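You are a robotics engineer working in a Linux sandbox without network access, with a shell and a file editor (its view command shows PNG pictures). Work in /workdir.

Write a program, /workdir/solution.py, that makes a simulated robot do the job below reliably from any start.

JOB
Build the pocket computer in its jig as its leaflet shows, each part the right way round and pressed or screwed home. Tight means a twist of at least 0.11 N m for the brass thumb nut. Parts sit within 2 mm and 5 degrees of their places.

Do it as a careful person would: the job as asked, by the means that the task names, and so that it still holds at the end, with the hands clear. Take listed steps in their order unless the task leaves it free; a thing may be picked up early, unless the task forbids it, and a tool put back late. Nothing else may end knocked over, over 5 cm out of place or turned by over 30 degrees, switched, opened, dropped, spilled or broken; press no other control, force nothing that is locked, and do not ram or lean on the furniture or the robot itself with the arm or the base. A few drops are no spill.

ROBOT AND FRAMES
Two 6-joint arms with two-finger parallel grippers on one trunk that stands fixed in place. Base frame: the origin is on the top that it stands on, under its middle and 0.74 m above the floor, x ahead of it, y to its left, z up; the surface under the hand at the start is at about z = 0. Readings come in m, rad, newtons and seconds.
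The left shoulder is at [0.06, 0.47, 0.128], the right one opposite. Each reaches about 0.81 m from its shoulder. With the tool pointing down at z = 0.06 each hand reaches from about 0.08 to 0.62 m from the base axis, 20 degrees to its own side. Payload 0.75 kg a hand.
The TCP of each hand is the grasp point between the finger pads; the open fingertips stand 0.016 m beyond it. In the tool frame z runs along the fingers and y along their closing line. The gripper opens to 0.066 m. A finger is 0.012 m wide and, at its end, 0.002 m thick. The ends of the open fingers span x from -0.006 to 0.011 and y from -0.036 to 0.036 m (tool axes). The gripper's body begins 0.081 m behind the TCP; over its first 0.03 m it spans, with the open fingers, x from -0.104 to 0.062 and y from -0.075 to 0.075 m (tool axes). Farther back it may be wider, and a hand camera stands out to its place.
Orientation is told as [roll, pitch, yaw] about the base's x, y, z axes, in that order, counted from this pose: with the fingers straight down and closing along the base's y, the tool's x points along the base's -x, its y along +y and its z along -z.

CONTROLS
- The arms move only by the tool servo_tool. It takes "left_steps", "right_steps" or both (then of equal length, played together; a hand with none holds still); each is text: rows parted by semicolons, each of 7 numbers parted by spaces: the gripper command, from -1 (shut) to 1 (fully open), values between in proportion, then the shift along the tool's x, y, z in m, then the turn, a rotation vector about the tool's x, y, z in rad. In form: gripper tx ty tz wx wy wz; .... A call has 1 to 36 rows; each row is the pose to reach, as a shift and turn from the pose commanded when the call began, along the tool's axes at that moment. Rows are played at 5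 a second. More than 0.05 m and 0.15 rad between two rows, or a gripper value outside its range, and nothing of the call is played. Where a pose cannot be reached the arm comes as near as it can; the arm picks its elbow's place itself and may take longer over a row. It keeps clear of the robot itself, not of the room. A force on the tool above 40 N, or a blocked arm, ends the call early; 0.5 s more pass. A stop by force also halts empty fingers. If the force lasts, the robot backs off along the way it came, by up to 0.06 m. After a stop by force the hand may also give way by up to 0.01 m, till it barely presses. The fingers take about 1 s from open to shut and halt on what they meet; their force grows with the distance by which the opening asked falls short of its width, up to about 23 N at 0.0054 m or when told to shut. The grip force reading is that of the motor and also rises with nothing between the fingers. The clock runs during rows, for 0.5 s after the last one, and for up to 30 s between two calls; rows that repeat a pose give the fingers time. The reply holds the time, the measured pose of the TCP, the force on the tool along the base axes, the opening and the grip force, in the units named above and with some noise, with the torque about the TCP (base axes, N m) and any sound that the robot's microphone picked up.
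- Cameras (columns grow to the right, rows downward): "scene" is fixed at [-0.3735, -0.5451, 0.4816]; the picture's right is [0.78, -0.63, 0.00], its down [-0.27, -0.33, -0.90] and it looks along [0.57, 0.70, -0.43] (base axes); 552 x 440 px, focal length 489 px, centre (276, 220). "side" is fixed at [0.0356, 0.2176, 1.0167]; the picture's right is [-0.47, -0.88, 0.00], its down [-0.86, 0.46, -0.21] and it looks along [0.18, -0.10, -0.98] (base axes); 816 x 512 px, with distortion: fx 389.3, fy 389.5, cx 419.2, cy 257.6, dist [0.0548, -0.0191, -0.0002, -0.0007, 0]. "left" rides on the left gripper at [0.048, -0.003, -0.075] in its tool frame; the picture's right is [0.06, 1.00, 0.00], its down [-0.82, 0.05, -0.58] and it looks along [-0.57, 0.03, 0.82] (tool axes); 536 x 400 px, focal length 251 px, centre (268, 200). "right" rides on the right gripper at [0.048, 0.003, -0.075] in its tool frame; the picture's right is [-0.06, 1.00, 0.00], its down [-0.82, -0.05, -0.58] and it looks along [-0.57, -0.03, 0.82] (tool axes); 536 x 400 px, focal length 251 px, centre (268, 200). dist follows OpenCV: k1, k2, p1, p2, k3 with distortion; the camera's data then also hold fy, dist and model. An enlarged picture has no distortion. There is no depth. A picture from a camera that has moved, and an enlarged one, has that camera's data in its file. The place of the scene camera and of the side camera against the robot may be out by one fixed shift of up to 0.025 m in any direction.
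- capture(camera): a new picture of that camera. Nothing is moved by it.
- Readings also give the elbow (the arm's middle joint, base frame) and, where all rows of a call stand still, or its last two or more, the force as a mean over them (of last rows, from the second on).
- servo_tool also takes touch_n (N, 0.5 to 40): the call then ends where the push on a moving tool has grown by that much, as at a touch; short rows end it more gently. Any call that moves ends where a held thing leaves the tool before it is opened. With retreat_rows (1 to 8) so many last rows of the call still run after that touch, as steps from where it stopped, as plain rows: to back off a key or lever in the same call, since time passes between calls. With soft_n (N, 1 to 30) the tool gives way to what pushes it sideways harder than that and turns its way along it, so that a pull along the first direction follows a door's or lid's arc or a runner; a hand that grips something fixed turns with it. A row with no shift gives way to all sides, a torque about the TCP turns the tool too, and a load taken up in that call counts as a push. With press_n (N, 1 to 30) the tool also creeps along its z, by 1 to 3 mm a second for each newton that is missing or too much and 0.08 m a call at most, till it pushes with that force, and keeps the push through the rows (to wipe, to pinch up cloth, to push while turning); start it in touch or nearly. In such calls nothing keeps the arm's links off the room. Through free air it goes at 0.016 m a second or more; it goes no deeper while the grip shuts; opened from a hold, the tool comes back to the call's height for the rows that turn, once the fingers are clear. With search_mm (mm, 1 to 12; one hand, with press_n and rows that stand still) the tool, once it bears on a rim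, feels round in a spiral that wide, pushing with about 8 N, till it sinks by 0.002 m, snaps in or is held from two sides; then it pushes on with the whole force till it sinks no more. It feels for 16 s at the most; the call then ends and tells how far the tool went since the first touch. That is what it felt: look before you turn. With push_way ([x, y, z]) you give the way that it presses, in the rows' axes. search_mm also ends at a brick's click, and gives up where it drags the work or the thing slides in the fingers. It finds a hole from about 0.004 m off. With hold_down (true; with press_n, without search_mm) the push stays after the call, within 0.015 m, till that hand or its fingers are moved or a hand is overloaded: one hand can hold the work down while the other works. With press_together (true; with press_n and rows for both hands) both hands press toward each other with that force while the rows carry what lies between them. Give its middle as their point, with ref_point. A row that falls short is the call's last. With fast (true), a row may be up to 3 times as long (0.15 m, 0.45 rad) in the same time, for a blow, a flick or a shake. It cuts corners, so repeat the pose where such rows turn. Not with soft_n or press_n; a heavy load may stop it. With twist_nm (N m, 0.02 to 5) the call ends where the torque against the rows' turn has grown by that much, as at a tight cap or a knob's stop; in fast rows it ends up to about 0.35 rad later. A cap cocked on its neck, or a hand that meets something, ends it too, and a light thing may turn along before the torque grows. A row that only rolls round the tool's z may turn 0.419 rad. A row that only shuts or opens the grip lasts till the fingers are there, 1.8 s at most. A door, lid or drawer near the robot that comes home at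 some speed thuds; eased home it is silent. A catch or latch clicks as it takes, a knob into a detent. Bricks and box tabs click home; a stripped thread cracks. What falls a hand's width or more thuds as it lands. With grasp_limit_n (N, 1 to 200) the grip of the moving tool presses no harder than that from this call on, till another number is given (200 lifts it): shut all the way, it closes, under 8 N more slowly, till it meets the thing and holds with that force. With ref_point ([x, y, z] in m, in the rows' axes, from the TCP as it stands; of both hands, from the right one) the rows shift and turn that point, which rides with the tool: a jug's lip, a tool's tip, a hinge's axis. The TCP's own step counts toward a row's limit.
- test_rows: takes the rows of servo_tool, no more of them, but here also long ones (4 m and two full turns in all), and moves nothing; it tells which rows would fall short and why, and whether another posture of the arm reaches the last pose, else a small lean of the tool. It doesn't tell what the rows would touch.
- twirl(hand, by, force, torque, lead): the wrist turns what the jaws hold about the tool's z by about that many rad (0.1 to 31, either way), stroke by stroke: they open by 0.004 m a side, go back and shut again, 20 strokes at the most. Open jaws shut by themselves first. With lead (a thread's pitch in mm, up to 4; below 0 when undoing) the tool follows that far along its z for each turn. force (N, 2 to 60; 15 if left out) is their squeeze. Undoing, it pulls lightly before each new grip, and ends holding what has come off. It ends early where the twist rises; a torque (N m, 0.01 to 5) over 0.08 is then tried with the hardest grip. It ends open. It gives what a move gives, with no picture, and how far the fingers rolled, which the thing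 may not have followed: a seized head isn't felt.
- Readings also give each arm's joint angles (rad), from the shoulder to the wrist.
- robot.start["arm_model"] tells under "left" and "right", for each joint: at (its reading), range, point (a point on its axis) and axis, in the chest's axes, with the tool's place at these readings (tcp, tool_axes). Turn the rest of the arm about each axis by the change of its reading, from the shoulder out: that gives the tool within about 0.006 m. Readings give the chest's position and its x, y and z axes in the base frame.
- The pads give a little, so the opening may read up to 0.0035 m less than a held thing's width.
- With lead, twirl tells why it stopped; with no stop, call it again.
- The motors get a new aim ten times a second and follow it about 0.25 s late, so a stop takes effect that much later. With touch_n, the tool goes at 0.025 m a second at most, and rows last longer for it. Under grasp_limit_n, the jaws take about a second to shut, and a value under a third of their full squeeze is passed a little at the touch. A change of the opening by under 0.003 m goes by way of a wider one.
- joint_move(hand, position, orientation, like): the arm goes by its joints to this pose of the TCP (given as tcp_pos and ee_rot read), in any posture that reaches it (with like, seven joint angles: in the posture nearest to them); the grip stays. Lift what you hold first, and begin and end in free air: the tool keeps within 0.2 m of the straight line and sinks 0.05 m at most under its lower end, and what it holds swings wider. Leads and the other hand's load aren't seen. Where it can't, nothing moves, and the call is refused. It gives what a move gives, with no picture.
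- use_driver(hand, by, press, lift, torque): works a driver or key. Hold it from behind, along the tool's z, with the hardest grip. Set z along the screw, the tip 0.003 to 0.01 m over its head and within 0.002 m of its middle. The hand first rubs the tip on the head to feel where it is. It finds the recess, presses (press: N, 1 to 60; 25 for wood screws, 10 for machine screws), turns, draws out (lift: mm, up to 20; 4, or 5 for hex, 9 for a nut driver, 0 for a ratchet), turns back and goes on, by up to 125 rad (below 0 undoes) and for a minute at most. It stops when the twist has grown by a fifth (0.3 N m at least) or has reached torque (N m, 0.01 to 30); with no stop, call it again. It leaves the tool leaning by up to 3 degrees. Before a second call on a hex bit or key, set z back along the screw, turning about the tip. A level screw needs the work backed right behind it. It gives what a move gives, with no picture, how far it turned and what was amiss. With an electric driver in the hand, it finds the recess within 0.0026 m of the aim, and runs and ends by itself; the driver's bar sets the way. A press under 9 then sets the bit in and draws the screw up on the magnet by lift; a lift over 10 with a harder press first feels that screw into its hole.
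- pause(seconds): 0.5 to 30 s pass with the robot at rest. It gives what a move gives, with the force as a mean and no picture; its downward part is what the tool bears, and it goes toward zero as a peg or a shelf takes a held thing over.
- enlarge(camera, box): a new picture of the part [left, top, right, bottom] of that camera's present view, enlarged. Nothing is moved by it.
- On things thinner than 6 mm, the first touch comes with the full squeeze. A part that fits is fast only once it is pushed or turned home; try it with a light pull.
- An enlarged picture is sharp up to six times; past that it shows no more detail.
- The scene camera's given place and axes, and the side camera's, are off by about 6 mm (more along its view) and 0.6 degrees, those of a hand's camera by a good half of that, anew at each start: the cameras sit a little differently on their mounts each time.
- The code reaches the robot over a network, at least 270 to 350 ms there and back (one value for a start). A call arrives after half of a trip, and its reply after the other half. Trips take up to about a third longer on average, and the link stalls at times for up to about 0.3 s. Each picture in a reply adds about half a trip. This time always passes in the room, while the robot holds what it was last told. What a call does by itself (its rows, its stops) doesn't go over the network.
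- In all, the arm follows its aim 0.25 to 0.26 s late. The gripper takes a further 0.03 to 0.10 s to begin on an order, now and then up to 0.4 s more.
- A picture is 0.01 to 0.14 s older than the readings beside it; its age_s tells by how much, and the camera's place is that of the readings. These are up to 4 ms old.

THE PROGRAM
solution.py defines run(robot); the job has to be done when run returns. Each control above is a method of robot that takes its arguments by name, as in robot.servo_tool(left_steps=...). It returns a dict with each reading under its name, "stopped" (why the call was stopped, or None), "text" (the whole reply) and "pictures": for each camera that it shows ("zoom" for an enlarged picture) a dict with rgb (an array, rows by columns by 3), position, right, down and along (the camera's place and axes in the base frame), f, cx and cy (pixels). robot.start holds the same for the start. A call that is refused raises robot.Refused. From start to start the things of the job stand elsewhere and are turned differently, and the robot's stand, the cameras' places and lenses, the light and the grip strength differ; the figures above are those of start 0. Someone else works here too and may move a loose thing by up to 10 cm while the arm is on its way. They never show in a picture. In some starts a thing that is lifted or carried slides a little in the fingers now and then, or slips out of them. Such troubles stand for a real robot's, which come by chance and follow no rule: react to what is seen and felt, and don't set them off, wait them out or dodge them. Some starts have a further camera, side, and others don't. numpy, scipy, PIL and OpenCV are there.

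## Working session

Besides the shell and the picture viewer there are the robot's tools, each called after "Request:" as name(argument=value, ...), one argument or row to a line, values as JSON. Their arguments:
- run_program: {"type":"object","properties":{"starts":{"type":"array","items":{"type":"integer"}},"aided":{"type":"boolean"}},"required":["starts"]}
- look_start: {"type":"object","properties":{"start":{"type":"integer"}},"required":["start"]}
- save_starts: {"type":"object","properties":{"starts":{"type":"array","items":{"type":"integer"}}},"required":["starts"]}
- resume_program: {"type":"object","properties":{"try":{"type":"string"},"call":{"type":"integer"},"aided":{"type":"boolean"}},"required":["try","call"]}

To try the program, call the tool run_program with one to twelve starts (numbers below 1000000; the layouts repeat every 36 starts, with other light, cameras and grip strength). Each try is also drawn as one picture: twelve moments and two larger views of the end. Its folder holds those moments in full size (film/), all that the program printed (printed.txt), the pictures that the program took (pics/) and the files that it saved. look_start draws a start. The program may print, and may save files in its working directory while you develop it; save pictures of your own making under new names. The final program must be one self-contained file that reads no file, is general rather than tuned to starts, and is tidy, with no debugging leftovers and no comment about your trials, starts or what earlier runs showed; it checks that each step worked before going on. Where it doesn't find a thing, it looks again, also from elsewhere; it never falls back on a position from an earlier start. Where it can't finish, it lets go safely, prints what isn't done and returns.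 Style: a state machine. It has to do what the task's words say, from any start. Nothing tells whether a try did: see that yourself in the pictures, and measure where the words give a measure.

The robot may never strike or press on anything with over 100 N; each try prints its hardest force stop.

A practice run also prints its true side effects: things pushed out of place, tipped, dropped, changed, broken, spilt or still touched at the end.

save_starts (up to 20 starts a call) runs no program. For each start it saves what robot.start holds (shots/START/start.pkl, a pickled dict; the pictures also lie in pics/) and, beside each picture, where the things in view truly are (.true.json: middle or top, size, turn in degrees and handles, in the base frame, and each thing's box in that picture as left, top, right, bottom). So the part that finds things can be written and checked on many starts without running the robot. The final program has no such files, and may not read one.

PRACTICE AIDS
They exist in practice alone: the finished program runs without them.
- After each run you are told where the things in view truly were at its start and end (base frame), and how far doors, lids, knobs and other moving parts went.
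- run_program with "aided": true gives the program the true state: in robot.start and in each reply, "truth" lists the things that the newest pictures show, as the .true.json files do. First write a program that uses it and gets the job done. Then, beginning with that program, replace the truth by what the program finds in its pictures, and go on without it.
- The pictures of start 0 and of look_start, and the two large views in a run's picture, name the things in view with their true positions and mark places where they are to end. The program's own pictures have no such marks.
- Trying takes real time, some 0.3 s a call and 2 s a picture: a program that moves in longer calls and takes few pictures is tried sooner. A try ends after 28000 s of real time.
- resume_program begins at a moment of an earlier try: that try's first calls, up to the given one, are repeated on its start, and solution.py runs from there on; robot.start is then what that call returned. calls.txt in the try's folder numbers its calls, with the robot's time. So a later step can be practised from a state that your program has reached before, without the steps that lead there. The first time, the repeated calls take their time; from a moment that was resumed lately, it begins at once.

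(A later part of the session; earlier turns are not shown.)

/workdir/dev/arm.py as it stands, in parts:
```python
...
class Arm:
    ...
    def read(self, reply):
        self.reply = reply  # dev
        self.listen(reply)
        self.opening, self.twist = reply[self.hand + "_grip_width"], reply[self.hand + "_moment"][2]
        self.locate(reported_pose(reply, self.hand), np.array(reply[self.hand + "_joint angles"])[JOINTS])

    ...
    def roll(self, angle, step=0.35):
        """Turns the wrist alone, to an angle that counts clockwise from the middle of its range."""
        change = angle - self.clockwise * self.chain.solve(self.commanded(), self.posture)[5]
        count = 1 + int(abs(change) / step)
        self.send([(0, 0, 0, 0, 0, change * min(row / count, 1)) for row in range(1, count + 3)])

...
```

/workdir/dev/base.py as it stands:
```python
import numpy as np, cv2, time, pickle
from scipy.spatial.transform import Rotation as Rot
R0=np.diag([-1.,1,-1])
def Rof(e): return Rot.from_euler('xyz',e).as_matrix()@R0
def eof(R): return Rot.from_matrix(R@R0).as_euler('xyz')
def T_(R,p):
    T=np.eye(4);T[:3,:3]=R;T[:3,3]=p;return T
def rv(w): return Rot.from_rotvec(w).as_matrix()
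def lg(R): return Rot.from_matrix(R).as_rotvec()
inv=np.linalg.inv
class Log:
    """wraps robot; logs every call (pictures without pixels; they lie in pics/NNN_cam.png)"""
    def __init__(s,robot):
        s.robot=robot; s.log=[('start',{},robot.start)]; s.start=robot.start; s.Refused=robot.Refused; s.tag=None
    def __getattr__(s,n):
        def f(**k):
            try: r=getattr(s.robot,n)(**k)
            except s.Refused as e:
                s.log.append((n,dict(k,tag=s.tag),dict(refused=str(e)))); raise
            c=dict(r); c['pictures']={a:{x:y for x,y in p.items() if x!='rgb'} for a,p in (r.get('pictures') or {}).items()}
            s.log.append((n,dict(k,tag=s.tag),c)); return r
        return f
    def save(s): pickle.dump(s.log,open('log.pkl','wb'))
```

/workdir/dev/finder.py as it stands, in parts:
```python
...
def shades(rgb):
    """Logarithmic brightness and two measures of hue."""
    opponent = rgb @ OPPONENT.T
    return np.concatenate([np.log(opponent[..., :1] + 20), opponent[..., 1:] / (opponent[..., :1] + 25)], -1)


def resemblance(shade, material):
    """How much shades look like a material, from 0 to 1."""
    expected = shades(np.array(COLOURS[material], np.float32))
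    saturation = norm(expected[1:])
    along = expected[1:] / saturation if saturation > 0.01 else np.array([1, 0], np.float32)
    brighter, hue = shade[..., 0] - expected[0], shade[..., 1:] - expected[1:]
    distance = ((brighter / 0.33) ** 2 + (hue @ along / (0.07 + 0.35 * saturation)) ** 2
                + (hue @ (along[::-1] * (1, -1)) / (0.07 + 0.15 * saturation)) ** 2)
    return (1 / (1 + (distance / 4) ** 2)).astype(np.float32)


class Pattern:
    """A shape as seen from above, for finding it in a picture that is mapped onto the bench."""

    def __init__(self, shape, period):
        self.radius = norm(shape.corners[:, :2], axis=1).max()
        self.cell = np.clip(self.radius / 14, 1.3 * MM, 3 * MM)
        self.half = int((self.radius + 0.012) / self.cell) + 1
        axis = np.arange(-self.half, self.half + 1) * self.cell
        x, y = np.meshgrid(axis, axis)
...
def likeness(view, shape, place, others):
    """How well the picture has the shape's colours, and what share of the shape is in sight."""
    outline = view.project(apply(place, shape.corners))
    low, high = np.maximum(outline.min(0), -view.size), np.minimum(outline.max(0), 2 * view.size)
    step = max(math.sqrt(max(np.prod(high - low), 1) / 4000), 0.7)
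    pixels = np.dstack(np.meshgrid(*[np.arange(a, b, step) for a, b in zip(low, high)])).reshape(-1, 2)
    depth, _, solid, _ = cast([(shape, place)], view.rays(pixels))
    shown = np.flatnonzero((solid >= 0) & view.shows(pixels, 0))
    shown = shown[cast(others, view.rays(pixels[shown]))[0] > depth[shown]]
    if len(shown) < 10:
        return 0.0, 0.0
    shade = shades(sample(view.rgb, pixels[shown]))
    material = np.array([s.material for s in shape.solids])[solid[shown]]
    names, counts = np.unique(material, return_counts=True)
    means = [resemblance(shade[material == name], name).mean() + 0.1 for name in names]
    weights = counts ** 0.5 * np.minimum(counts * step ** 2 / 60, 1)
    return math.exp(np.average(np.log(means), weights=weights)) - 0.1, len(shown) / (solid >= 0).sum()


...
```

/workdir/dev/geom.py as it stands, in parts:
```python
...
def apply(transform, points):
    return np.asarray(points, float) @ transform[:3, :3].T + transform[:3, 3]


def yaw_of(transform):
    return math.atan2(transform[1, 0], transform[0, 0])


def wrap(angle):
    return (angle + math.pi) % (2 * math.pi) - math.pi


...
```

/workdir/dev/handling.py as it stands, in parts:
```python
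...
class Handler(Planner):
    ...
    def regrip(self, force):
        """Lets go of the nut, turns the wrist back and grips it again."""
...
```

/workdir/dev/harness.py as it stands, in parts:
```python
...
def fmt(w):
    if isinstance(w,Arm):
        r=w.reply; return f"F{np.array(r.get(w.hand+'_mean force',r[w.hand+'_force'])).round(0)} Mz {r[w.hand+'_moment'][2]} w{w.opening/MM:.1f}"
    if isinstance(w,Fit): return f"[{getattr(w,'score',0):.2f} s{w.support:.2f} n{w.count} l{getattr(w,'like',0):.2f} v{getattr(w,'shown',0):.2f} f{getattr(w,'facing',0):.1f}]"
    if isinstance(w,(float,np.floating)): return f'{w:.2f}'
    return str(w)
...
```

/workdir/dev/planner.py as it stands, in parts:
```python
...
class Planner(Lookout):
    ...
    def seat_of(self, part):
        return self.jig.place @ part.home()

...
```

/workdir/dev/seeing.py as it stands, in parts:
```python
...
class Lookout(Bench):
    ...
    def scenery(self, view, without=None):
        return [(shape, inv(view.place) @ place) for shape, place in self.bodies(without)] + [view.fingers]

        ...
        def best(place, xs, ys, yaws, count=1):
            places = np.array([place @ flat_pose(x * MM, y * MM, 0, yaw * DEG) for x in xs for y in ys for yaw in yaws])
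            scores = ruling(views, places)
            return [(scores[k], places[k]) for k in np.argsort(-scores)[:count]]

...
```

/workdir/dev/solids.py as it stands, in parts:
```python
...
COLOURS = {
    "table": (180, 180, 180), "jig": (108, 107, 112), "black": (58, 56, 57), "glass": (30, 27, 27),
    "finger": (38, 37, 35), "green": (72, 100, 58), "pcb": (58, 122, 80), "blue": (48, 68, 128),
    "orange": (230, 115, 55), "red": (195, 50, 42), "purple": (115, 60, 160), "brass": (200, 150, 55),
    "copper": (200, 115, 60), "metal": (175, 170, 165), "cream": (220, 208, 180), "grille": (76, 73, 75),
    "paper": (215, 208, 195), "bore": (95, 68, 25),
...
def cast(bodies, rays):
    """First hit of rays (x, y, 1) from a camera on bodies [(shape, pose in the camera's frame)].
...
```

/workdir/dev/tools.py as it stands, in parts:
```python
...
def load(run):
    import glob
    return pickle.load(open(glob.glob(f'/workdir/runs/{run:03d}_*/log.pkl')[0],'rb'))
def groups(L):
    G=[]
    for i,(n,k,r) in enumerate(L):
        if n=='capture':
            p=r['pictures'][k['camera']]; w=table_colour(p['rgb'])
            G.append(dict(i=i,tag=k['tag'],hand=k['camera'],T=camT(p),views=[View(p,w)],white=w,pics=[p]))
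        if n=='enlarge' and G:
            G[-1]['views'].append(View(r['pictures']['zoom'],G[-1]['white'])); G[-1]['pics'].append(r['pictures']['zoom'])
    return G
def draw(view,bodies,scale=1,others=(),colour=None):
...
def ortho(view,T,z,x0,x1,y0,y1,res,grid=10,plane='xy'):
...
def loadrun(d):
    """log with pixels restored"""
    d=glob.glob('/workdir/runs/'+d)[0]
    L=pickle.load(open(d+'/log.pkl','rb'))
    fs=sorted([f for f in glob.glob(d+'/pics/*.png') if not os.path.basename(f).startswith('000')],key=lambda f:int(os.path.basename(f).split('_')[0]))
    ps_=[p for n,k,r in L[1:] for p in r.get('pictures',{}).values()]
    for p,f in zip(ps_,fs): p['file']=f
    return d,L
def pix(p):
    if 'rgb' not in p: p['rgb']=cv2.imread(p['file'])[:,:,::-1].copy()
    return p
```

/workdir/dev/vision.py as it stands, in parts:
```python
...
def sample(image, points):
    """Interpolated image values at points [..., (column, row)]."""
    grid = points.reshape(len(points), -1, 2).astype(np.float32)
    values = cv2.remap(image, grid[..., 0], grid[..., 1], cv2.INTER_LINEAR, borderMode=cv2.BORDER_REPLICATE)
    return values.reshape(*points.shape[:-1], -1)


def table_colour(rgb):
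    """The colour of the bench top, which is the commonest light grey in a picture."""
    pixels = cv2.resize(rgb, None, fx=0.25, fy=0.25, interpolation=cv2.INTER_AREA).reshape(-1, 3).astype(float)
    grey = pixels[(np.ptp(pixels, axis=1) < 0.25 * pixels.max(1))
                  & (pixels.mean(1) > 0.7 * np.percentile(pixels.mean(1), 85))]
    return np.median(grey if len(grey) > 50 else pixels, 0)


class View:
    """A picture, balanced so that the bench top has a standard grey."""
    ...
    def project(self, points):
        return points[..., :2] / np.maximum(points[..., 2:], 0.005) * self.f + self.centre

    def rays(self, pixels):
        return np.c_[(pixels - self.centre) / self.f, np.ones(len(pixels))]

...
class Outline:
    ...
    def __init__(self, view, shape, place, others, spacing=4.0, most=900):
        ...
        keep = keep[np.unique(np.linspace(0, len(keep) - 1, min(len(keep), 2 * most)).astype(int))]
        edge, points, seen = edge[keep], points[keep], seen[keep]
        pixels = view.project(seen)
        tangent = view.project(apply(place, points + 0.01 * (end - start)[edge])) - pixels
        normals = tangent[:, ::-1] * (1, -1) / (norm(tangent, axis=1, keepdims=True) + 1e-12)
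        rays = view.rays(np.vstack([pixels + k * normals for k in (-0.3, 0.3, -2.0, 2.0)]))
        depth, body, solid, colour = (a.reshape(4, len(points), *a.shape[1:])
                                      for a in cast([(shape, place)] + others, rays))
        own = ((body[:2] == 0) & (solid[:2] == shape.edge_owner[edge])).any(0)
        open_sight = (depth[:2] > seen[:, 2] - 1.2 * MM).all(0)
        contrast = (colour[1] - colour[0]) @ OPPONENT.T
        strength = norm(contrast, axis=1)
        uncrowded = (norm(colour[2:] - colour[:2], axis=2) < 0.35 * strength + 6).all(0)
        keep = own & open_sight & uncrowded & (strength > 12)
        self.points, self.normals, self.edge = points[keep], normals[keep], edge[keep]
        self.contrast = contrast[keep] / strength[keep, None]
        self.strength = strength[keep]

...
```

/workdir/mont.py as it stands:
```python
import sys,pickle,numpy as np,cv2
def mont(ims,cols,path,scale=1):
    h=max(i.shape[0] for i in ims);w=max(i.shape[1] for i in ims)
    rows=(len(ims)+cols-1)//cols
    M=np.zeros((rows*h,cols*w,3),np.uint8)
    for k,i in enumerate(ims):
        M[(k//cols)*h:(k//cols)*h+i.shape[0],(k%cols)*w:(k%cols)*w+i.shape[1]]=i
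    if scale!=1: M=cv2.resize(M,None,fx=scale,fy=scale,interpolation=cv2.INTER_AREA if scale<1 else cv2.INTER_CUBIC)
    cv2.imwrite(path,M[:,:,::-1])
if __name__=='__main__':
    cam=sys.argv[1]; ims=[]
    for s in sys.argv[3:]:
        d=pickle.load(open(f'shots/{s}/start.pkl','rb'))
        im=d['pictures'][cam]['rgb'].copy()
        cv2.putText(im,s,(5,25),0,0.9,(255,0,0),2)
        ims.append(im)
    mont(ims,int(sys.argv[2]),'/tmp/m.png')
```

```bash
cd /workdir; cp -r dev /workdir/dev_014; cat > dev/rec.py <<'E'
"""replays a logged run and records every examine call"""
import sys,os
from tools import *
import harness
from harness import *
run=sys.argv[1]; d,L=loadrun(run)
class Replay:
    class Refused(Exception): pass
    def __init__(s): s.start=L[0][2]; s.n=0
    def __getattr__(s,name):
        def f(**k):
            s.n+=1
            if s.n>=len(L) or L[s.n][0]!=name: raise KeyboardInterrupt
            r=L[s.n][2]
            if 'refused' in r: raise s.Refused(r['refused'])
            return dict(r,pictures={a:pix(dict(p)) for a,p in r['pictures'].items()})
        return f
R=Replay(); D=[]
look=Arm.look
def look2(a):
    v=look(a); v.n=R.n; v.pic=L[R.n][2]['pictures'][a.hand]; v.truth=L[R.n][2].get('truth'); return v
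Arm.look=look2
class X(Job):
    def examine(s,view,part,place,doubt):
        f=super().examine(view,part,place,doubt); fr=sys._getframe(1)
        while fr.f_code.co_name.startswith('<'): fr=fr.f_back
        D.append(dict(n=view.n,pic=view.pic,place=view.place,fingers=view.fingers,part=s.parts.index(part),prior=place,doubt=doubt,others=s.scenery(view,part),who=fr.f_code.co_name,old=f,truth=view.truth))
        return f
    def watch_work(s):
        return super().watch_work()
    def screw(self):
        a=self.arm; self.part.place=self.seat_of(self.part); first=self.part is self.parts[7]
        for k in range(8):
            self.regrip(5 if first else 8)
            for t in (-1,1,STROKE): a.roll(t)
            a.look()
try: X(R).run()
except KeyboardInterrupt: print('diverged',R.n,len(L))
os.makedirs('/workdir/ds',exist_ok=True); pickle.dump(D,open(f'/workdir/ds/{run}.pkl','wb')); print(run,R.n,len(L),len(D))
E
cd dev; time (for r in 1 13; do python rec.py 014_start$r & done; wait; for r in 2 7; do python rec.py 014_start$r & done; wait)
```

```text
Not done: brass thumb nut, brass thumb nut, screen unit, keyboard unit (stopped in row 7 (left hand): the held thing left the tool; the commanded pose is now the measured one).
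014_start13 781 782 418
Not done: lithium cell, middle frame, brass thumb nut, brass thumb nut, screen unit, keyboard unit (the fingers did not close on the lithium cell).
014_start1 509 510 599
Not done: processor module, copper heat sink, round speaker, lithium cell, lithium cell, middle frame, brass thumb nut, brass thumb nut, screen unit, keyboard unit (a move of the right arm was refused: row 1 steps farther than a row can; nothing moved).
014_start7 245 246 164
Not done: copper heat sink, round speaker, lithium cell, lithium cell, middle frame, brass thumb nut, brass thumb nut, screen unit, keyboard unit (a move of the left arm was refused: row 1 steps farther than a row can; nothing moved).
014_start2 482 483 275
real	4m52.065s
user	7m41.285s
sys	0m1.709s
```

```bash
cd /workdir/dev; cat > ds.py <<'E'
from tools import *
from job import *
import functools
KIT=kit()[1:]
@functools.lru_cache(4)
def _view(f):
    rgb=cv2.imread(f)[:,:,::-1].copy(); return rgb,table_colour(rgb)
def view_of(r):
    rgb,w=_view(r['pic']['file']); v=View(dict(r['pic'],rgb=rgb),w); v.place,v.fingers=r['place'],r['fingers']; return v
def records(runs):
    for run in runs:
        for r in pickle.load(open(f'/workdir/ds/{run}.pkl','rb')): r['run']=run; yield r
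def error(r,f):
    """mm xy, mm z, deg from nearest true part"""
    p=KIT[r['part']]; pl=r['place']@f.place; c=apply(pl,p.shape.middle)
    T=[t for t in r['truth'] or [] if t['name']==p.name]
    if not T: return np.array([99,99,99,99.])
    t=min(T,key=lambda t:norm(t['centre']-c)); k=2*math.pi/p.period
    return np.r_[(c-t['centre'])/MM,wrap((yaw_of(pl)-t['yaw']*DEG)*k)/DEG/k]
def good(e): return norm(e[:2])<13 and abs(e[3])<15 and abs(e[2])<9
class Ex(Lookout):
    def __init__(s): pass
    def scenery(s,view,part): return s.others
def redo(r):
    E=Ex(); E.others=r['others']; return E.examine(view_of(r),KIT[r['part']],r['prior'],r['doubt'])
RUNS=['014_start1','014_start2','014_start7','014_start13']
E
cat > s1.py <<'E'
from ds import *
import collections
S=collections.defaultdict(list)
for r in records(RUNS):
    f=r['old']
    if not(good(error(r,f)) and f.support>.7): continue
    v=view_of(r); shape=KIT[r['part']].shape; place=f.place
    o=v.project(apply(place,shape.corners)); lo,hi=np.maximum(o.min(0),0),np.minimum(o.max(0),v.size)
    step=max(math.sqrt(max(np.prod(hi-lo),1)/2000),.7)
    px=np.dstack(np.meshgrid(*[np.arange(a,b,step) for a,b in zip(lo,hi)])).reshape(-1,2)
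    depth,_,solid,_=cast([(shape,place)],v.rays(px)); sh=np.flatnonzero(solid>=0); sh=sh[cast(r['others'],v.rays(px[sh]))[0]>depth[sh]]
    if len(sh)<10: continue
    s=shades(sample(v.rgb,px[sh])); m=np.array([q.material for q in shape.solids])[solid[sh]]
    for name in set(m):
        if (m==name).sum()*step**2>40:
            S[KIT[r['part']].name[-7:],name,'far' if place[2,3]>.14 else 'near'].append(np.r_[np.median(s[m==name],0),resemblance(s[m==name],name).mean()])
for k in sorted(S):
    a=np.array(S[k]); print(*k,len(a),'exp',shades(np.array(COLOURS[k[1]],np.float32)),'lo',np.percentile(a,3,0),'med',np.median(a,0),'hi',np.percentile(a,97,0))
E
time python s1.py
```

```text
 module metal far 41 exp [5.25 0.02 0.03] lo [ 5.06  0.   -0.02  0.88] med [5.2  0.02 0.01 0.98] hi [5.61 0.03 0.03 1.  ]
 module metal near 40 exp [5.25 0.02 0.03] lo [4.46 0.02 0.01 0.39] med [4.98 0.02 0.03 0.94] hi [5.4  0.02 0.04 0.98]
 module orange far 40 exp [5.03 0.58 0.59] lo [4.79 0.32 0.36 0.88] med [4.93 0.55 0.48 0.96] hi [5.15 0.6  0.56 0.99]
 module orange near 40 exp [5.03 0.58 0.59] lo [4.09 0.53 0.5  0.33] med [4.46 0.57 0.54 0.66] hi [4.77 0.66 0.64 0.96]
 module pcb far 41 exp [ 4.67 -0.46  0.07] lo [ 4.43 -0.46  0.04  0.69] med [ 4.54 -0.31  0.06  0.81] hi [ 4.85 -0.14  0.07  0.85]
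 module pcb near 40 exp [ 4.67 -0.46  0.07] lo [ 4.07 -0.51  0.05  0.44] med [ 4.27 -0.41  0.06  0.66] hi [ 4.44 -0.24  0.06  0.7 ]
at sink copper far 38 exp [4.98 0.45 0.52] lo [4.44 0.39 0.43 0.66] med [4.7  0.49 0.49 0.86] hi [5.07 0.54 0.52 0.97]
at sink copper near 45 exp [4.98 0.45 0.52] lo [4.08 0.46 0.46 0.34] med [4.47 0.5  0.49 0.6 ] hi [4.88 0.54 0.52 0.81]
e frame black far 23 exp [ 4.34  0.02 -0.  ] lo [ 4.17 -0.   -0.02  0.8 ] med [ 4.43  0.   -0.    0.92] hi [4.56 0.01 0.   0.94]
e frame black near 43 exp [ 4.34  0.02 -0.  ] lo [ 3.63  0.01 -0.    0.57] med [3.67 0.02 0.   0.61] hi [4.05 0.02 0.01 0.85]
e frame glass far 9 exp [3.87 0.05 0.02] lo [ 3.94 -0.   -0.01  0.88] med [4.04 0.01 0.   0.92] hi [4.15 0.01 0.   0.98]
e frame glass near 43 exp [3.87 0.05 0.02] lo [ 3.05 -0.04 -0.    0.23] med [3.27 0.01 0.02 0.57] hi [3.68 0.04 0.04 0.91]
e frame orange far 23 exp [5.03 0.58 0.59] lo [4.8  0.4  0.4  0.92] med [5.04 0.5  0.48 0.99] hi [5.11 0.56 0.53 1.  ]
e frame orange near 43 exp [5.03 0.58 0.59] lo [4.83 0.58 0.53 0.98] med [4.86 0.6  0.55 0.99] hi [4.9  0.64 0.59 1.  ]
en unit glass far 30 exp [3.87 0.05 0.02] lo [3.88 0.   0.01 0.79] med [4.16 0.01 0.03 0.86] hi [4.2  0.02 0.05 0.9 ]
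en unit green far 30 exp [ 4.57 -0.22  0.22] lo [ 4.53 -0.17  0.11  0.86] med [ 4.58 -0.15  0.12  0.89] hi [ 4.7  -0.13  0.13  0.93]
en unit orange far 8 exp [5.03 0.58 0.59] lo [5.   0.3  0.36 0.91] med [5.03 0.32 0.38 0.94] hi [5.05 0.35 0.4  0.95]
n board black far 15 exp [ 4.34  0.02 -0.  ] lo [ 4.23 -0.09 -0.3   0.05] med [ 4.44 -0.02 -0.09  0.64] hi [ 4.64  0.01 -0.03  0.83]
n board black near 48 exp [ 4.34  0.02 -0.  ] lo [ 3.67 -0.02 -0.07  0.38] med [ 3.88 -0.01 -0.03  0.49] hi [ 4.23  0.   -0.01  0.83]
n board blue far 15 exp [ 4.62 -0.15 -0.53] lo [ 4.55 -0.13 -0.41  0.64] med [ 4.68 -0.1  -0.36  0.83] hi [ 4.91 -0.05 -0.22  0.89]
n board blue near 48 exp [ 4.62 -0.15 -0.53] lo [ 4.33 -0.16 -0.45  0.71] med [ 4.51 -0.13 -0.41  0.79] hi [ 4.58 -0.12 -0.36  0.86]
n board brass far 12 exp [5.04 0.25 0.6 ] lo [4.79 0.04 0.05 0.46] med [5.15 0.08 0.18 0.63] hi [5.26 0.12 0.24 0.68]
n board brass near 44 exp [5.04 0.25 0.6 ] lo [4.45 0.04 0.11 0.4 ] med [4.88 0.09 0.24 0.59] hi [5.14 0.15 0.38 0.89]
n board cream far 15 exp [5.4  0.04 0.12] lo [ 5.3   0.01 -0.01  0.78] med [5.44 0.02 0.04 0.91] hi [5.53 0.04 0.07 0.93]
n board cream near 48 exp [5.4  0.04 0.12] lo [4.87 0.01 0.04 0.64] med [5.35 0.04 0.08 0.84] hi [5.47 0.04 0.08 0.89]
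n board grille far 14 exp [ 4.55  0.02 -0.  ] lo [ 4.4  -0.07 -0.24  0.24] med [ 4.64 -0.03 -0.14  0.41] hi [ 5.08 -0.01 -0.07  0.53]
n board grille near 48 exp [ 4.55  0.02 -0.  ] lo [ 4.08 -0.22 -0.53  0.03] med [ 4.27 -0.13 -0.38  0.12] hi [ 4.55 -0.03 -0.16  0.37]
n board metal far 15 exp [5.25 0.02 0.03] lo [ 5.1  -0.   -0.01  0.94] med [5.29 0.02 0.   0.97] hi [5.52 0.02 0.01 0.99]
n board metal near 48 exp [5.25 0.02 0.03] lo [ 4.77  0.01 -0.01  0.7 ] med [5.13 0.02 0.01 0.93] hi [5.24 0.02 0.03 0.97]
n board orange far 14 exp [5.03 0.58 0.59] lo [5.07 0.35 0.22 0.83] med [5.12 0.43 0.36 0.91] hi [5.26 0.52 0.46 0.97]
n board orange near 22 exp [5.03 0.58 0.59] lo [4.99 0.38 0.39 0.96] med [5.12 0.52 0.47 0.97] hi [5.18 0.62 0.57 0.99]
rd unit cream far 29 exp [5.4  0.04 0.12] lo [ 5.26 -0.    0.04  0.93] med [5.3  0.03 0.08 0.96] hi [5.43 0.04 0.09 0.98]
rd unit green far 29 exp [ 4.57 -0.22  0.22] lo [ 4.6  -0.11  0.11  0.7 ] med [ 4.69 -0.07  0.13  0.82] hi [ 4.74 -0.04  0.14  0.86]
rd unit orange far 11 exp [5.03 0.58 0.59] lo [4.85 0.35 0.4  0.92] med [4.93 0.49 0.48 0.96] hi [5.01 0.53 0.51 0.99]
speaker grille far 9 exp [ 4.55  0.02 -0.  ] lo [ 4.58  0.01 -0.02  0.93] med [ 4.76  0.01 -0.01  0.98] hi [ 4.8   0.02 -0.    0.99]
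speaker grille near 23 exp [ 4.55  0.02 -0.  ] lo [ 4.15  0.01 -0.01  0.74] med [ 4.27  0.01 -0.    0.87] hi [4.71 0.02 0.02 0.99]
um cell purple far 37 exp [ 4.88  0.32 -0.42] lo [ 4.71  0.19 -0.37  0.79] med [ 4.87  0.22 -0.34  0.9 ] hi [ 4.95  0.24 -0.28  0.94]
um cell purple near 29 exp [ 4.88  0.32 -0.42] lo [ 4.1   0.19 -0.35  0.39] med [ 4.29  0.21 -0.29  0.52] hi [ 4.69  0.23 -0.27  0.94]
um cell red far 37 exp [4.75 0.96 0.53] lo [4.56 0.51 0.22 0.7 ] med [4.78 0.69 0.32 0.83] hi [4.88 0.84 0.46 0.93]
um cell red near 29 exp [4.75 0.96 0.53] lo [4.14 0.46 0.27 0.39] med [4.42 0.82 0.45 0.8 ] hi [4.75 0.87 0.47 0.91]
umb nut bore far 14 exp [4.41 0.25 0.52] lo [4.54 0.2  0.4  0.72] med [4.59 0.22 0.44 0.75] hi [4.63 0.23 0.47 0.78]
umb nut bore near 8 exp [4.41 0.25 0.52] lo [3.47 0.22 0.35 0.21] med [3.5  0.23 0.37 0.23] hi [3.65 0.23 0.39 0.41]
umb nut brass far 65 exp [5.04 0.25 0.6 ] lo [5.02 0.08 0.33 0.77] med [5.07 0.21 0.45 0.88] hi [5.25 0.24 0.56 0.97]
umb nut brass near 8 exp [5.04 0.25 0.6 ] lo [4.04 0.22 0.47 0.22] med [4.05 0.22 0.47 0.25] hi [4.43 0.24 0.51 0.58]
real	0m7.756s
user	0m7.617s
sys	0m0.306s
```

```bash
cd /workdir/dev; python - <<'E'
import re
s=open('vision.py').read()
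s=s.replace('''        own = ((body[:2] == 0) & (solid[:2] == shape.edge_owner[edge])).any(0)
        open_sight = (depth[:2] > seen[:, 2] - 1.2 * MM).all(0)
''','''        own = (body[:2] == 0) & (solid[:2] == shape.edge_owner[edge])
        open_sight = own.any(0) & (own | (depth[:2] > seen[:, 2] - 1.2 * MM)).all(0)
''').replace("keep = own & open_sight & uncrowded","keep = open_sight & uncrowded")
open('vision.py','w').write(s)
s=open('finder.py').read()
a=s.index('def resemblance'); b=s.index('class Pattern')
s=s[:a]+'''def resemblance(shade, material, shadow=0.15):
    """How much shades look like a material that may lie in a shadow of some depth, from 0 to 1."""
    expected = shades(np.array(COLOURS[material], np.float32))
    saturation = norm(expected[1:])
    along = expected[1:] / saturation if saturation > 0.01 else np.array([1, 0], np.float32)
    brighter, hue = shade[..., 0] - expected[0], shade[..., 1:] - 0.8 * expected[1:]
    brighter = brighter - np.clip(brighter, -shadow, 0)
    distance = ((brighter / 0.3) ** 2 + (hue @ along / (0.06 + 0.2 * saturation)) ** 2
                + (hue @ (along[::-1] * (1, -1)) / (0.07 + 0.12 * saturation)) ** 2)
    return (1 / (1 + (distance / 4) ** 3)).astype(np.float32)


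'''+s[b:]
s=s.replace('''    means = [resemblance(shade[material == name], name).mean() + 0.1 for name in names]''','''    shadow = np.interp(place[2, 3], (0.12, 0.22), (0.8, 0.15))       # the hand's own
    means = [resemblance(shade[material == name], name, shadow).mean() + 0.1 for name in names]''')
open('finder.py','w').write(s)
E
cat > s2.py <<'E'
from ds import *
import collections,multiprocessing as mp
def work(run):
    out=[]
    for r in records([run]):
        f=redo(r); out.append((run,r['n'],r['who'],KIT[r['part']].name[-7:],r['old'],error(r,r['old']),f,error(r,f)))
    return out
if __name__=='__main__':
    runs=sys.argv[1:] or RUNS
    O=sum(mp.Pool(2).map(work,runs,1),[]); pickle.dump(O,open('/tmp/s2.pkl','wb'))
    S=collections.defaultdict(list)
    for o in O: S[o[2],o[3]].append(o)
    for k in sorted(S):
        t=''
        for i in (4,6):
            g=[o[i].score for o in S[k] if good(o[i+1])]; b=[o[i].score for o in S[k] if not good(o[i+1])]
            t+=f" | good {len(g):3d} {np.percentile(g or [0],[0,10,50])} bad {len(b):3d} {np.percentile(b or [0],[90,100])}"
        print(k[0][:8].ljust(8),k[1],t)
E
time python s2.py
```

```text
adopt_be  module  | good  14 [0.88 0.91 0.93] bad  60 [0.41 0.46] | good  14 [0.87 0.9  0.93] bad  60 [0.37 0.4 ]
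adopt_be at sink  | good  42 [0.47 0.57 0.81] bad  14 [0.3  0.44] | good  42 [0.49 0.61 0.84] bad  14 [0.24 0.58]
adopt_be e frame  | good  21 [0.88 0.91 0.93] bad  79 [0.49 0.51] | good  21 [0.89 0.94 0.95] bad  79 [0.48 0.49]
adopt_be en unit  | good  30 [0.84 0.84 0.9 ] bad  70 [0.45 0.48] | good  30 [0.85 0.85 0.9 ] bad  70 [0.44 0.47]
adopt_be n board  | good   7 [0.7  0.74 0.78] bad  33 [0.27 0.34] | good   7 [0.67 0.72 0.76] bad  33 [0.24 0.36]
adopt_be rd unit  | good  29 [0.86 0.88 0.93] bad  71 [0.81 0.93] | good  29 [0.89 0.89 0.92] bad  71 [0.82 0.93]
adopt_be speaker  | good   6 [0.98 0.98 0.99] bad  14 [0.62 0.64] | good   6 [0.99 0.99 1.  ] bad  14 [0.61 0.62]
adopt_be um cell  | good  33 [0.71 0.73 0.88] bad 223 [0.56 0.93] | good  33 [0.75 0.82 0.91] bad 223 [0.31 0.94]
adopt_be umb nut  | good  97 [0.49 0.74 0.81] bad  94 [0.47 0.56] | good  97 [0.54 0.71 0.81] bad  94 [0.47 0.52]
follow    module  | good  36 [0.64 0.68 0.85] bad   1 [0. 0.] | good  36 [0.67 0.78 0.87] bad   1 [0. 0.]
follow   at sink  | good  45 [0.54 0.57 0.7 ] bad   0 [0. 0.] | good  45 [0.68 0.72 0.81] bad   0 [0. 0.]
follow   e frame  | good   3 [0.92 0.92 0.93] bad   0 [0. 0.] | good   3 [0.99 0.99 0.99] bad   0 [0. 0.]
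follow   n board  | good  12 [0.72 0.76 0.84] bad   0 [0. 0.] | good  12 [0.76 0.8  0.85] bad   0 [0. 0.]
follow   speaker  | good   8 [0.87 0.88 0.97] bad   0 [0. 0.] | good   8 [0.89 0.9  0.98] bad   0 [0. 0.]
follow   um cell  | good  10 [0.71 0.71 0.84] bad  18 [0.51 0.59] | good  10 [0.69 0.71 0.91] bad  18 [0.31 0.32]
follow   umb nut  | good   4 [0.49 0.51 0.63] bad   0 [0. 0.] | good   4 [0.68 0.69 0.78] bad   0 [0. 0.]
grip      module  | good   4 [0.48 0.51 0.59] bad   0 [0. 0.] | good   4 [0.62 0.63 0.66] bad   0 [0. 0.]
grip     at sink  | good  13 [0.48 0.51 0.56] bad   0 [0. 0.] | good  13 [0.7  0.7  0.74] bad   0 [0. 0.]
grip     e frame  | good   1 [0.89 0.89 0.89] bad   0 [0. 0.] | good   1 [0.98 0.98 0.98] bad   0 [0. 0.]
grip     n board  | good   4 [0.74 0.75 0.79] bad   0 [0. 0.] | good   4 [0.79 0.81 0.85] bad   0 [0. 0.]
grip     speaker  | good   2 [0.78 0.79 0.87] bad   0 [0. 0.] | good   2 [0.83 0.84 0.89] bad   0 [0. 0.]
grip     um cell  | good   3 [0.55 0.57 0.67] bad   0 [0. 0.] | good   3 [0.68 0.69 0.76] bad   0 [0. 0.]
grip     umb nut  | good   1 [0.38 0.38 0.38] bad   0 [0. 0.] | good   1 [0.71 0.71 0.71] bad   0 [0. 0.]
inspect   module  | good   3 [0.88 0.88 0.89] bad   0 [0. 0.] | good   3 [0.89 0.89 0.89] bad   0 [0. 0.]
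inspect  at sink  | good   3 [0.57 0.59 0.66] bad   0 [0. 0.] | good   3 [0.66 0.68 0.74] bad   0 [0. 0.]
inspect  e frame  | good   1 [0.77 0.77 0.77] bad   0 [0. 0.] | good   1 [0.91 0.91 0.91] bad   0 [0. 0.]
inspect  n board  | good   4 [0.83 0.84 0.87] bad   0 [0. 0.] | good   4 [0.85 0.85 0.87] bad   0 [0. 0.]
inspect  speaker  | good   2 [0.78 0.8  0.85] bad   0 [0. 0.] | good   2 [0.77 0.78 0.84] bad   0 [0. 0.]
inspect  um cell  | good   3 [0.83 0.83 0.85] bad   0 [0. 0.] | good   3 [0.89 0.89 0.9 ] bad   0 [0. 0.]
watch_lo  module  | good  36 [0.32 0.44 0.6 ] bad   0 [0. 0.] | good  36 [0.58 0.61 0.66] bad   0 [0. 0.]
watch_lo at sink  | good 140 [0.18 0.43 0.49] bad   0 [0. 0.] | good 140 [0.29 0.63 0.69] bad   0 [0. 0.]
watch_lo e frame  | good  40 [0.72 0.76 0.77] bad   0 [0. 0.] | good  40 [0.92 0.96 0.97] bad   0 [0. 0.]
watch_lo n board  | good  36 [0.72 0.76 0.8 ] bad   0 [0. 0.] | good  36 [0.8  0.81 0.87] bad   0 [0. 0.]
watch_lo speaker  | good  32 [0.41 0.57 0.74] bad   0 [0. 0.] | good  32 [0.49 0.6  0.81] bad   0 [0. 0.]
watch_lo um cell  | good  32 [0.47 0.58 0.62] bad   0 [0. 0.] | good  32 [0.63 0.71 0.82] bad   0 [0. 0.]
watch_lo umb nut  | good  22 [0.18 0.2  0.39] bad   0 [0. 0.] | good  22 [0.28 0.36 0.8 ] bad   0 [0. 0.]
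real	1m10.731s
user	2m15.448s
sys	0m1.351s
```

```bash
cd /workdir/dev; cat > s3.py <<'E'
from ds import *
from harness import fmt
O=pickle.load(open('/tmp/s2.pkl','rb'))
for o in O:
    g=good(o[7]); f=o[6]
    if (not g and f.score>.55) or (g and f.score<(.62 if o[2]!='watch_load' else .45)): print(o[0][4:],o[1],o[2][:6],o[3],g,fmt(f),o[7],f'{f.place[2,3]:.2f}')
E
python s3.py | awk '!s[$1 $2 $3 $4 $5 $6 $7]++' | head -60
```

```text
start1 50 adopt_ rd unit False [0.93 s0.98 n163 l0.88 v0.73 f1.0] [  -4.88   -0.22   -2.43 -179.33] 0.29
start1 46 adopt_ rd unit False [0.82 s0.87 n75 l0.77 v0.72 f1.0] [  -4.25    1.5    -2.9  -179.29] 0.41
start1 50 adopt_ at sink True [0.58 s0.36 n39 l0.92 v1.00 f1.0] [  3.63   2.05   0.11 -10.52] 0.28
start1 19 adopt_ speaker False [0.61 s0.38 n29 l0.97 v1.00 f1.0] [-16.21 134.78   1.16  -2.  ] 0.30
start1 255 adopt_ rd unit False [0.93 s0.97 n160 l0.88 v0.72 f1.0] [  -5.06   -0.2    -2.48 -179.27] 0.28
start1 251 adopt_ rd unit False [0.82 s0.86 n81 l0.78 v0.72 f1.0] [  -3.96    1.44   -2.89 -179.27] 0.41
start1 324 adopt_ rd unit False [0.55 s0.76 n104 l0.63 v0.88 f0.0] [  -3.81    0.21   -3.28 -179.22] 0.35
start1 326 adopt_ rd unit False [0.92 s0.96 n163 l0.88 v0.75 f1.0] [  -5.07   -0.16   -2.55 -179.33] 0.29
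start1 322 adopt_ rd unit False [0.79 s0.84 n86 l0.75 v0.75 f1.0] [  -4.13    1.53   -2.93 -179.31] 0.41
start1 363 adopt_ rd unit False [0.92 s0.96 n170 l0.88 v0.72 f1.0] [  -5.17   -0.35   -2.24 -179.31] 0.28
start1 359 adopt_ rd unit False [0.81 s0.84 n80 l0.78 v0.72 f1.0] [  -4.41    1.32   -3.07 -179.28] 0.41
start1 427 adopt_ rd unit False [0.93 s0.98 n162 l0.88 v0.73 f1.0] [  -4.81   -0.37   -2.41 -179.23] 0.29
start1 423 adopt_ rd unit False [0.80 s0.83 n77 l0.77 v0.73 f1.0] [  -4.45    1.57   -2.5  -179.11] 0.41
start1 457 adopt_ rd unit False [0.93 s0.97 n168 l0.89 v0.72 f1.0] [  -5.03   -0.3    -2.63 -179.26] 0.29
start1 453 adopt_ rd unit False [0.81 s0.83 n81 l0.79 v0.71 f1.0] [  -4.07    1.43   -2.81 -179.28] 0.41
start1 487 adopt_ rd unit False [0.93 s0.96 n163 l0.89 v0.72 f1.0] [  -5.07   -0.37   -2.45 -179.33] 0.28
start1 483 adopt_ rd unit False [0.80 s0.83 n76 l0.78 v0.71 f1.0] [  -4.46    1.5    -2.55 -179.33] 0.41
start1 487 adopt_ rd unit False [0.65 s0.67 n153 l0.63 v0.99 f1.0] [45.18 12.43 -3.35  0.76] 0.31
start2 49 adopt_ rd unit False [0.63 s0.83 n157 l0.74 v1.00 f0.0] [ -0.32  10.98  -2.16 179.28] 0.33
start2 47 adopt_ rd unit False [0.60 s0.81 n140 l0.70 v1.00 f0.0] [ -7.44 -11.63  -1.48 179.22] 0.39
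start2 49 adopt_ speaker False [0.61 s0.39 n18 l0.95 v1.00 f1.0] [-53.08 258.36   0.28   1.  ] 0.33
start2 49 adopt_ speaker False [0.59 s0.36 n22 l0.96 v1.00 f1.0] [-47.65 273.5    0.63   1.  ] 0.33
start2 47 adopt_ umb nut True [0.54 s0.57 n23 l0.51 v1.00 f1.0] [-6.4  -0.98 -0.15 -7.  ] 0.30
start2 43 adopt_ umb nut True [0.54 s0.46 n13 l0.62 v1.00 f1.0] [-11.62   0.49   2.11  -7.  ] 0.42
start2 198 adopt_ at sink True [0.62 s0.42 n69 l0.91 v1.00 f1.0] [ 0.16 -5.63 -5.94 -2.25] 0.20
start2 198 adopt_ at sink True [0.61 s0.42 n66 l0.88 v1.00 f1.0] [-1.79 -6.32 -4.83  3.06] 0.20
start2 198 adopt_ at sink True [0.59 s0.39 n107 l0.90 v1.00 f1.0] [ 1.52 -8.87  2.98 -0.4 ] 0.20
start2 198 adopt_ at sink True [0.57 s0.37 n54 l0.89 v1.00 f1.0] [ 4.61 -8.23 -4.87 -1.44] 0.20
start2 262 watch_ at sink True [0.41 s0.23 n253 l0.75 v1.00 f1.0] [-1.84  0.82  0.85 -0.5 ] 0.10
start2 265 watch_ at sink True [0.45 s0.27 n255 l0.75 v1.00 f1.0] [-2.79  0.44 -0.27 -0.18] 0.10
start2 449 watch_ at sink True [0.29 s0.12 n267 l0.68 v1.00 f1.0] [-2.37 -3.54  6.03 -1.01] 0.10
start2 451 watch_ at sink True [0.32 s0.15 n263 l0.68 v1.00 f1.0] [-2.14 -4.02  4.2  -1.12] 0.10
start7 51 adopt_ rd unit False [0.61 s0.83 n172 l0.70 v1.00 f0.0] [   1.9   -10.79   -4.46 -179.52] 0.35
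start7 49 adopt_ rd unit False [0.61 s0.80 n154 l0.72 v1.00 f0.0] [   2.36  -10.66   -3.16 -179.59] 0.41
start7 53 adopt_ rd unit False [0.62 s0.85 n325 l0.72 v0.97 f0.0] [   1.17  -10.25   -4.08 -179.62] 0.27
start7 16 adopt_ speaker False [0.59 s0.37 n30 l0.96 v1.00 f1.0] [-330.74  180.05    1.21   -2.  ] 0.29
start7 51 adopt_ umb nut True [0.59 s0.62 n16 l0.56 v1.00 f1.0] [ 3.99 -0.08 -0.37  3.  ] 0.27
start13 50 adopt_ rd unit False [0.59 s0.81 n176 l0.67 v1.00 f0.0] [ -7.09 -11.22  -2.63 179.88] 0.35
start13 52 adopt_ rd unit False [0.59 s0.78 n216 l0.70 v1.00 f0.0] [ -8.78 -11.38  -1.42 179.78] 0.29
start13 48 adopt_ rd unit False [0.59 s0.80 n140 l0.68 v1.00 f0.0] [ -6.71 -10.56  -1.84 179.85] 0.41
start13 25 adopt_ um cell False [0.94 s1.00 n31 l0.89 v1.00 f1.0] [ 8.3  11.79  1.63  5.1 ] 0.36
start13 27 adopt_ um cell False [0.93 s1.00 n48 l0.86 v1.00 f1.0] [ 8.44 10.62  2.31  2.88] 0.30
start13 46 adopt_ at sink True [0.49 s0.62 n29 l0.39 v1.00 f1.0] [-5.05  2.52  0.17  1.47] 0.30
start13 19 adopt_ speaker False [0.62 s0.39 n28 l0.98 v1.00 f1.0] [-121.38  239.23    1.15   -7.  ] 0.30
start13 115 grip  module True [0.62 s0.71 n124 l0.84 v0.99 f0.0] [-7.71 -0.16 -0.39  0.1 ] 0.10
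start13 185 adopt_ at sink False [0.58 s0.43 n75 l0.78 v1.00 f1.0] [-10.8    7.33  -5.54   0.15] 0.20
start13 521 watch_ umb nut True [0.28 s0.09 n47 l0.90 v0.95 f1.0] [-5.01  0.34  0.84  4.86] 0.10
start13 523 watch_ umb nut True [0.38 s0.16 n49 l0.88 v0.95 f1.0] [-5.12  0.6   0.61  4.83] 0.10
start13 525 watch_ umb nut True [0.34 s0.13 n47 l0.90 v0.95 f1.0] [-5.35  0.29  0.51  4.8 ] 0.10
start13 527 watch_ umb nut True [0.42 s0.20 n46 l0.90 v0.95 f1.0] [-4.98  0.26  0.5   4.94] 0.10
start13 529 watch_ umb nut True [0.38 s0.16 n49 l0.90 v0.95 f1.0] [-4.83  0.47  0.92  4.93] 0.10
start13 531 watch_ umb nut True [0.36 s0.15 n48 l0.89 v0.95 f1.0] [-5.02  0.76  0.32  4.9 ] 0.10
start13 535 watch_ umb nut True [0.36 s0.14 n49 l0.90 v0.95 f1.0] [-5.42  0.92  1.2   4.93] 0.10
```

```bash
cd /workdir/dev; cat > s4.py <<'E'
from ds import *
from harness import fmt
ims=[]
for a in sys.argv[1:]:
    run,n,name,*k=a.split(':'); best=None
    for r in records([run]):
        if r['n']==int(n) and name in KIT[r['part']].name:
            f=redo(r)
            if best is None or f.score>best[0].score: best=f,r
    f,r=best; v=view_of(r); sh=KIT[r['part']].shape; print(a,fmt(f),error(r,f),yaw_of(v.place@f.place)/DEG)
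    sc=4 if f.place[2,3]>.15 else 2
    im=draw(v,[(sh,f.place)],sc,r['others']); c=(v.project(apply(f.place,sh.middle))*sc).astype(int)
    im=np.pad(im,((300,300),(300,300),(0,0)))[c[1]:c[1]+600,c[0]:c[0]+600]; ims.append(im)
mont(ims,3,'/tmp/m.png',.8)
E
python s4.py 014_start1:50:keyb 014_start2:49:keyb 014_start13:50:keyb 014_start13:115:proc 014_start13:527:nut 014_start13:27:cell
```

```text
014_start1:50:keyb [0.96 s1.00 n182 l0.91 v0.84 f1.0] [ 7.08  3.15 -1.8   0.72] -165.2791957496406
014_start2:49:keyb [0.96 s1.00 n159 l0.92 v1.00 f1.0] [-5.03 -0.72 -0.27 -0.69] 70.3058394245409
014_start13:50:keyb [0.93 s0.98 n173 l0.89 v1.00 f1.0] [-4.49  0.76 -2.07 -0.24] -103.24234999211787
014_start13:115:proc [0.62 s0.71 n124 l0.84 v0.99 f0.0] [-7.71 -0.16 -0.39  0.1 ] 151.10021793689447
014_start13:527:nut [0.80 s0.68 n50 l0.94 v0.99 f1.0] [-6.48 -0.17 -0.6   4.94] -90.06437101126498
014_start13:27:cell [0.93 s1.00 n48 l0.86 v1.00 f1.0] [ 8.44 10.62  2.31  2.88] -125.11895302143377
```

View /tmp/m.png

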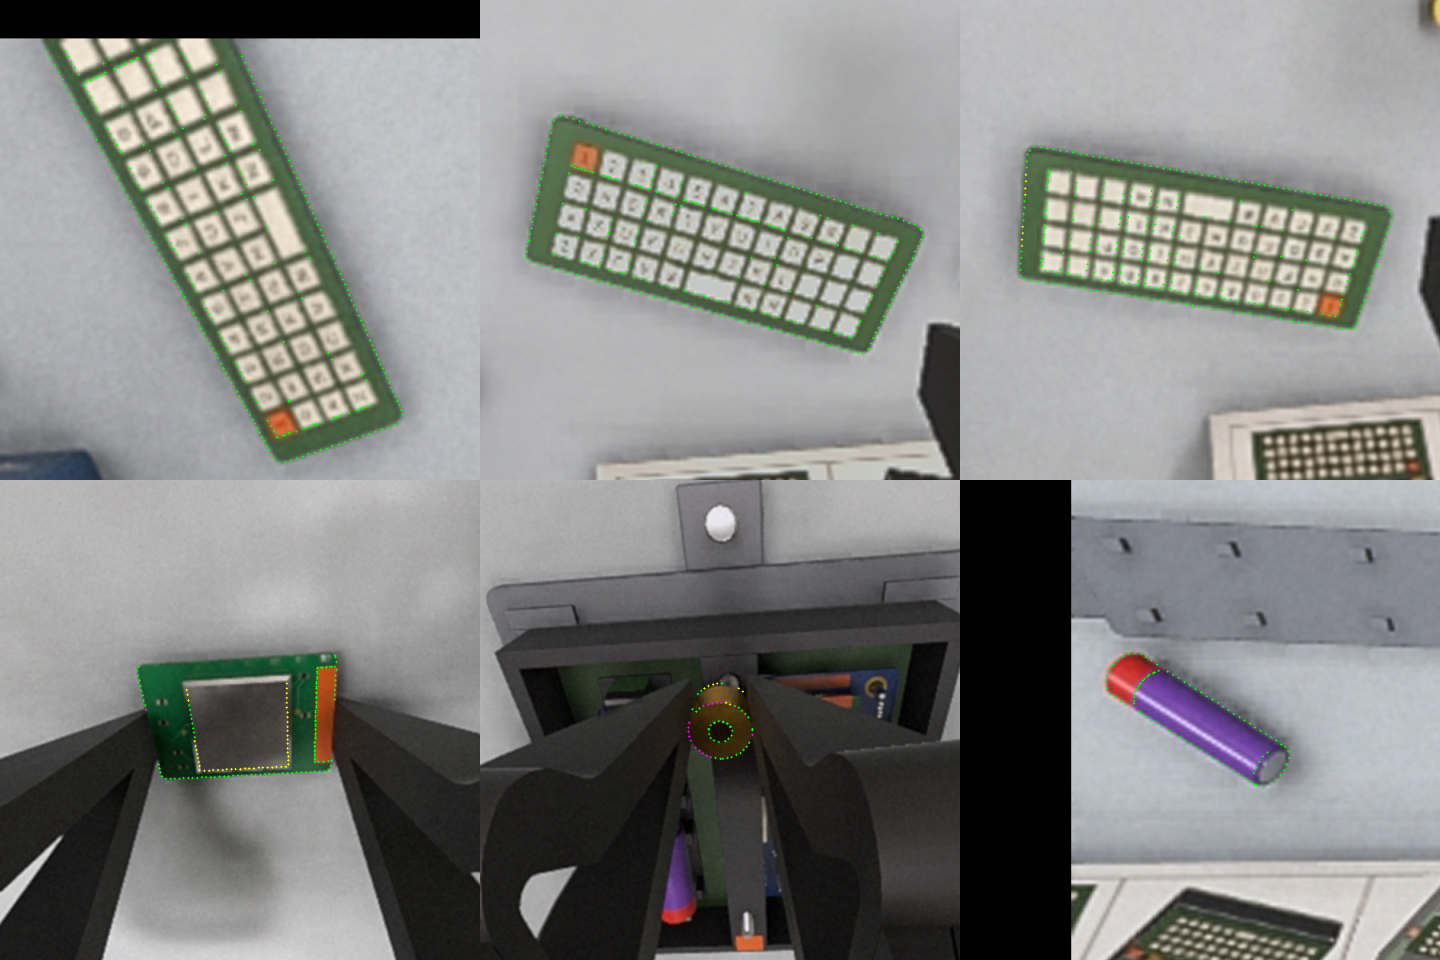

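```bash
cd /workdir/dev; grep -h "follow processor\|INSPECT proc\|gripped proc" ../runs/014_start{1,2,7,13}/out.txt | cut -c1-120 | head -24; sed -i 's/sc=4 if f.place\[2,3\]>.15 else 2/sc=int(os.environ.get("SC",4 if f.place[2,3]>.15 else 2))/' s4.py
```

```text
#88 follow processor module [0.85 s0.88 n99 l0.81 v1.00 f1.0] [-0.38  0.04 -0.67 -0.03 -0.11  0.91]  o030
#90 follow processor module [0.80 s0.85 n130 l0.74 v1.00 f1.0] [-0.39  0.15 -0.2   0.44 -0.42 -0.28]  o031
#92 follow processor module [0.77 s0.82 n142 l0.73 v1.00 f1.0] [ 0.08  0.11 -0.09  0.23 -0.15 -0.19]  o032
#94 gripped processor module [0.62 s0.85 n124 l0.71 v0.99 f0.0] [-0.97 -0.1  -0.03  0.21  0.2   0.  ]  o033
#107 STATE State.INSPECT processor module 
#108 INSPECT processor module [0.90 s0.88 n92 l0.93 v1.00 f1.0] [ 0.16  0.14 -0.02  0.06  0.57  0.24] True  o041
#89 follow processor module [0.81 s0.73 n92 l0.89 v1.00 f1.0] [ 0.67  1.35 -0.72  0.11 -0.    1.13]  o030
#91 follow processor module [0.77 s0.72 n123 l0.83 v1.00 f1.0] [ 0.2   0.11  0.56  0.39  0.11 -0.18]  o031
#93 follow processor module [0.77 s0.74 n132 l0.79 v1.00 f1.0] [ 0.33  0.4  -0.    0.05 -0.13 -0.05]  o032
#95 gripped processor module [0.61 s0.79 n115 l0.73 v0.99 f0.0] [ 1.1  -0.65 -0.07  0.12 -0.13 -0.1 ]  o033
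#116 STATE State.INSPECT processor module 
#117 INSPECT processor module [0.89 s0.87 n85 l0.92 v1.00 f1.0] [ 0.1   0.05 -0.24  0.08  0.48  0.23] True  o047
#97 follow processor module [0.83 s0.77 n114 l0.90 v1.00 f1.0] [-6.48 -7.44 -0.07 -0.03  0.05  0.82]  o034
#99 follow processor module [0.76 s0.78 n140 l0.75 v1.00 f1.0] [ 0.06 -0.19 -0.35 -0.02  0.    0.01]  o035
#101 follow processor module [0.77 s0.77 n155 l0.76 v1.00 f1.0] [ 0.04  0.24  0.25 -0.08 -0.14  0.05]  o036
#103 follow processor module [0.76 s0.78 n158 l0.74 v1.00 f1.0] [ 0.04  0.07 -0.07  0.14  0.06 -0.01]  o037
#105 gripped processor module [0.57 s0.76 n138 l0.67 v1.00 f0.0] [-1.16 -0.02 -0.05 -0.31 -0.19  0.19]  o038
#147 follow processor module [0.86 s0.83 n101 l0.89 v1.00 f1.0] [ 0.21  0.06 -0.16  0.    0.02  0.01]  o053
#149 follow processor module [0.90 s0.90 n100 l0.90 v1.00 f1.0] [ 0.04 -0.08 -0.02  0.02  0.08  0.05]  o054
#151 follow processor module [0.86 s0.83 n102 l0.88 v1.00 f1.0] [-0.03 -0.08 -0.16 -0.28  0.12  0.03]  o055
#153 follow processor module [0.95 s0.99 n97 l0.91 v1.00 f1.0] [-0.02  0.08  0.18  0.37 -0.29  0.05]  o056
#170 follow processor module [0.90 s0.90 n104 l0.89 v1.00 f1.0] [0.46 0.18 0.13 0.02 0.05 0.14]  o060
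#172 follow processor module [0.89 s0.88 n103 l0.90 v1.00 f1.0] [-0.32 -0.09 -0.02  0.13 -0.06 -0.06]  o061
#174 follow processor module [0.91 s0.91 n103 l0.90 v1.00 f1.0] [ 0.2  -0.09 -0.1  -0.    0.03  0.14]  o062
```

```bash
cd /workdir/dev; cat > s5.py <<'E'
from ds import *
from harness import fmt
# ortho views of a part at height z from recorded fits
name,z,half=sys.argv[1],float(sys.argv[2]),float(sys.argv[3]); ims=[]
for a in sys.argv[4:]:
    run,n=a.split(':'); best=None
    for r in records([run]):
        if r['n']==int(n) and name in KIT[r['part']].name:
            f=redo(r)
            if best is None or f.score>best[0].score: best=f,r
    f,r=best; v=view_of(r); print(a,fmt(f),'cam',inv(f.place)[:3,3]/MM)
    v.rgb=255*(v.rgb.clip(0)/255)**.6
    ims.append(ortho(v,f.place,z,-half,half,-half*.8,half*.8,240/half,5))
mont(ims,3,'/tmp/m.png',1)
E
python s5.py proc 8 26 014_start1:90 014_start1:92 014_start1:108 014_start2:93 014_start7:103 014_start7:153
```

```text
014_start1:90 [0.83 s0.86 n133 l0.81 v1.00 f1.0] cam [ -0.88 -39.45 106.19]
014_start1:92 [0.82 s0.82 n143 l0.82 v1.00 f1.0] cam [ -1.51 -40.12  93.42]
014_start1:108 [0.89 s0.88 n92 l0.90 v1.00 f1.0] cam [ -4.11 -38.28 145.27]
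014_start2:93 [0.81 s0.74 n132 l0.89 v1.00 f1.0] cam [ -0.81 -46.99  94.3 ]
014_start7:103 [0.83 s0.78 n158 l0.88 v1.00 f1.0] cam [ 4.39 25.09 93.03]
014_start7:153 [0.97 s0.99 n97 l0.94 v1.00 f1.0] cam [  4.22  41.99 159.84]
```

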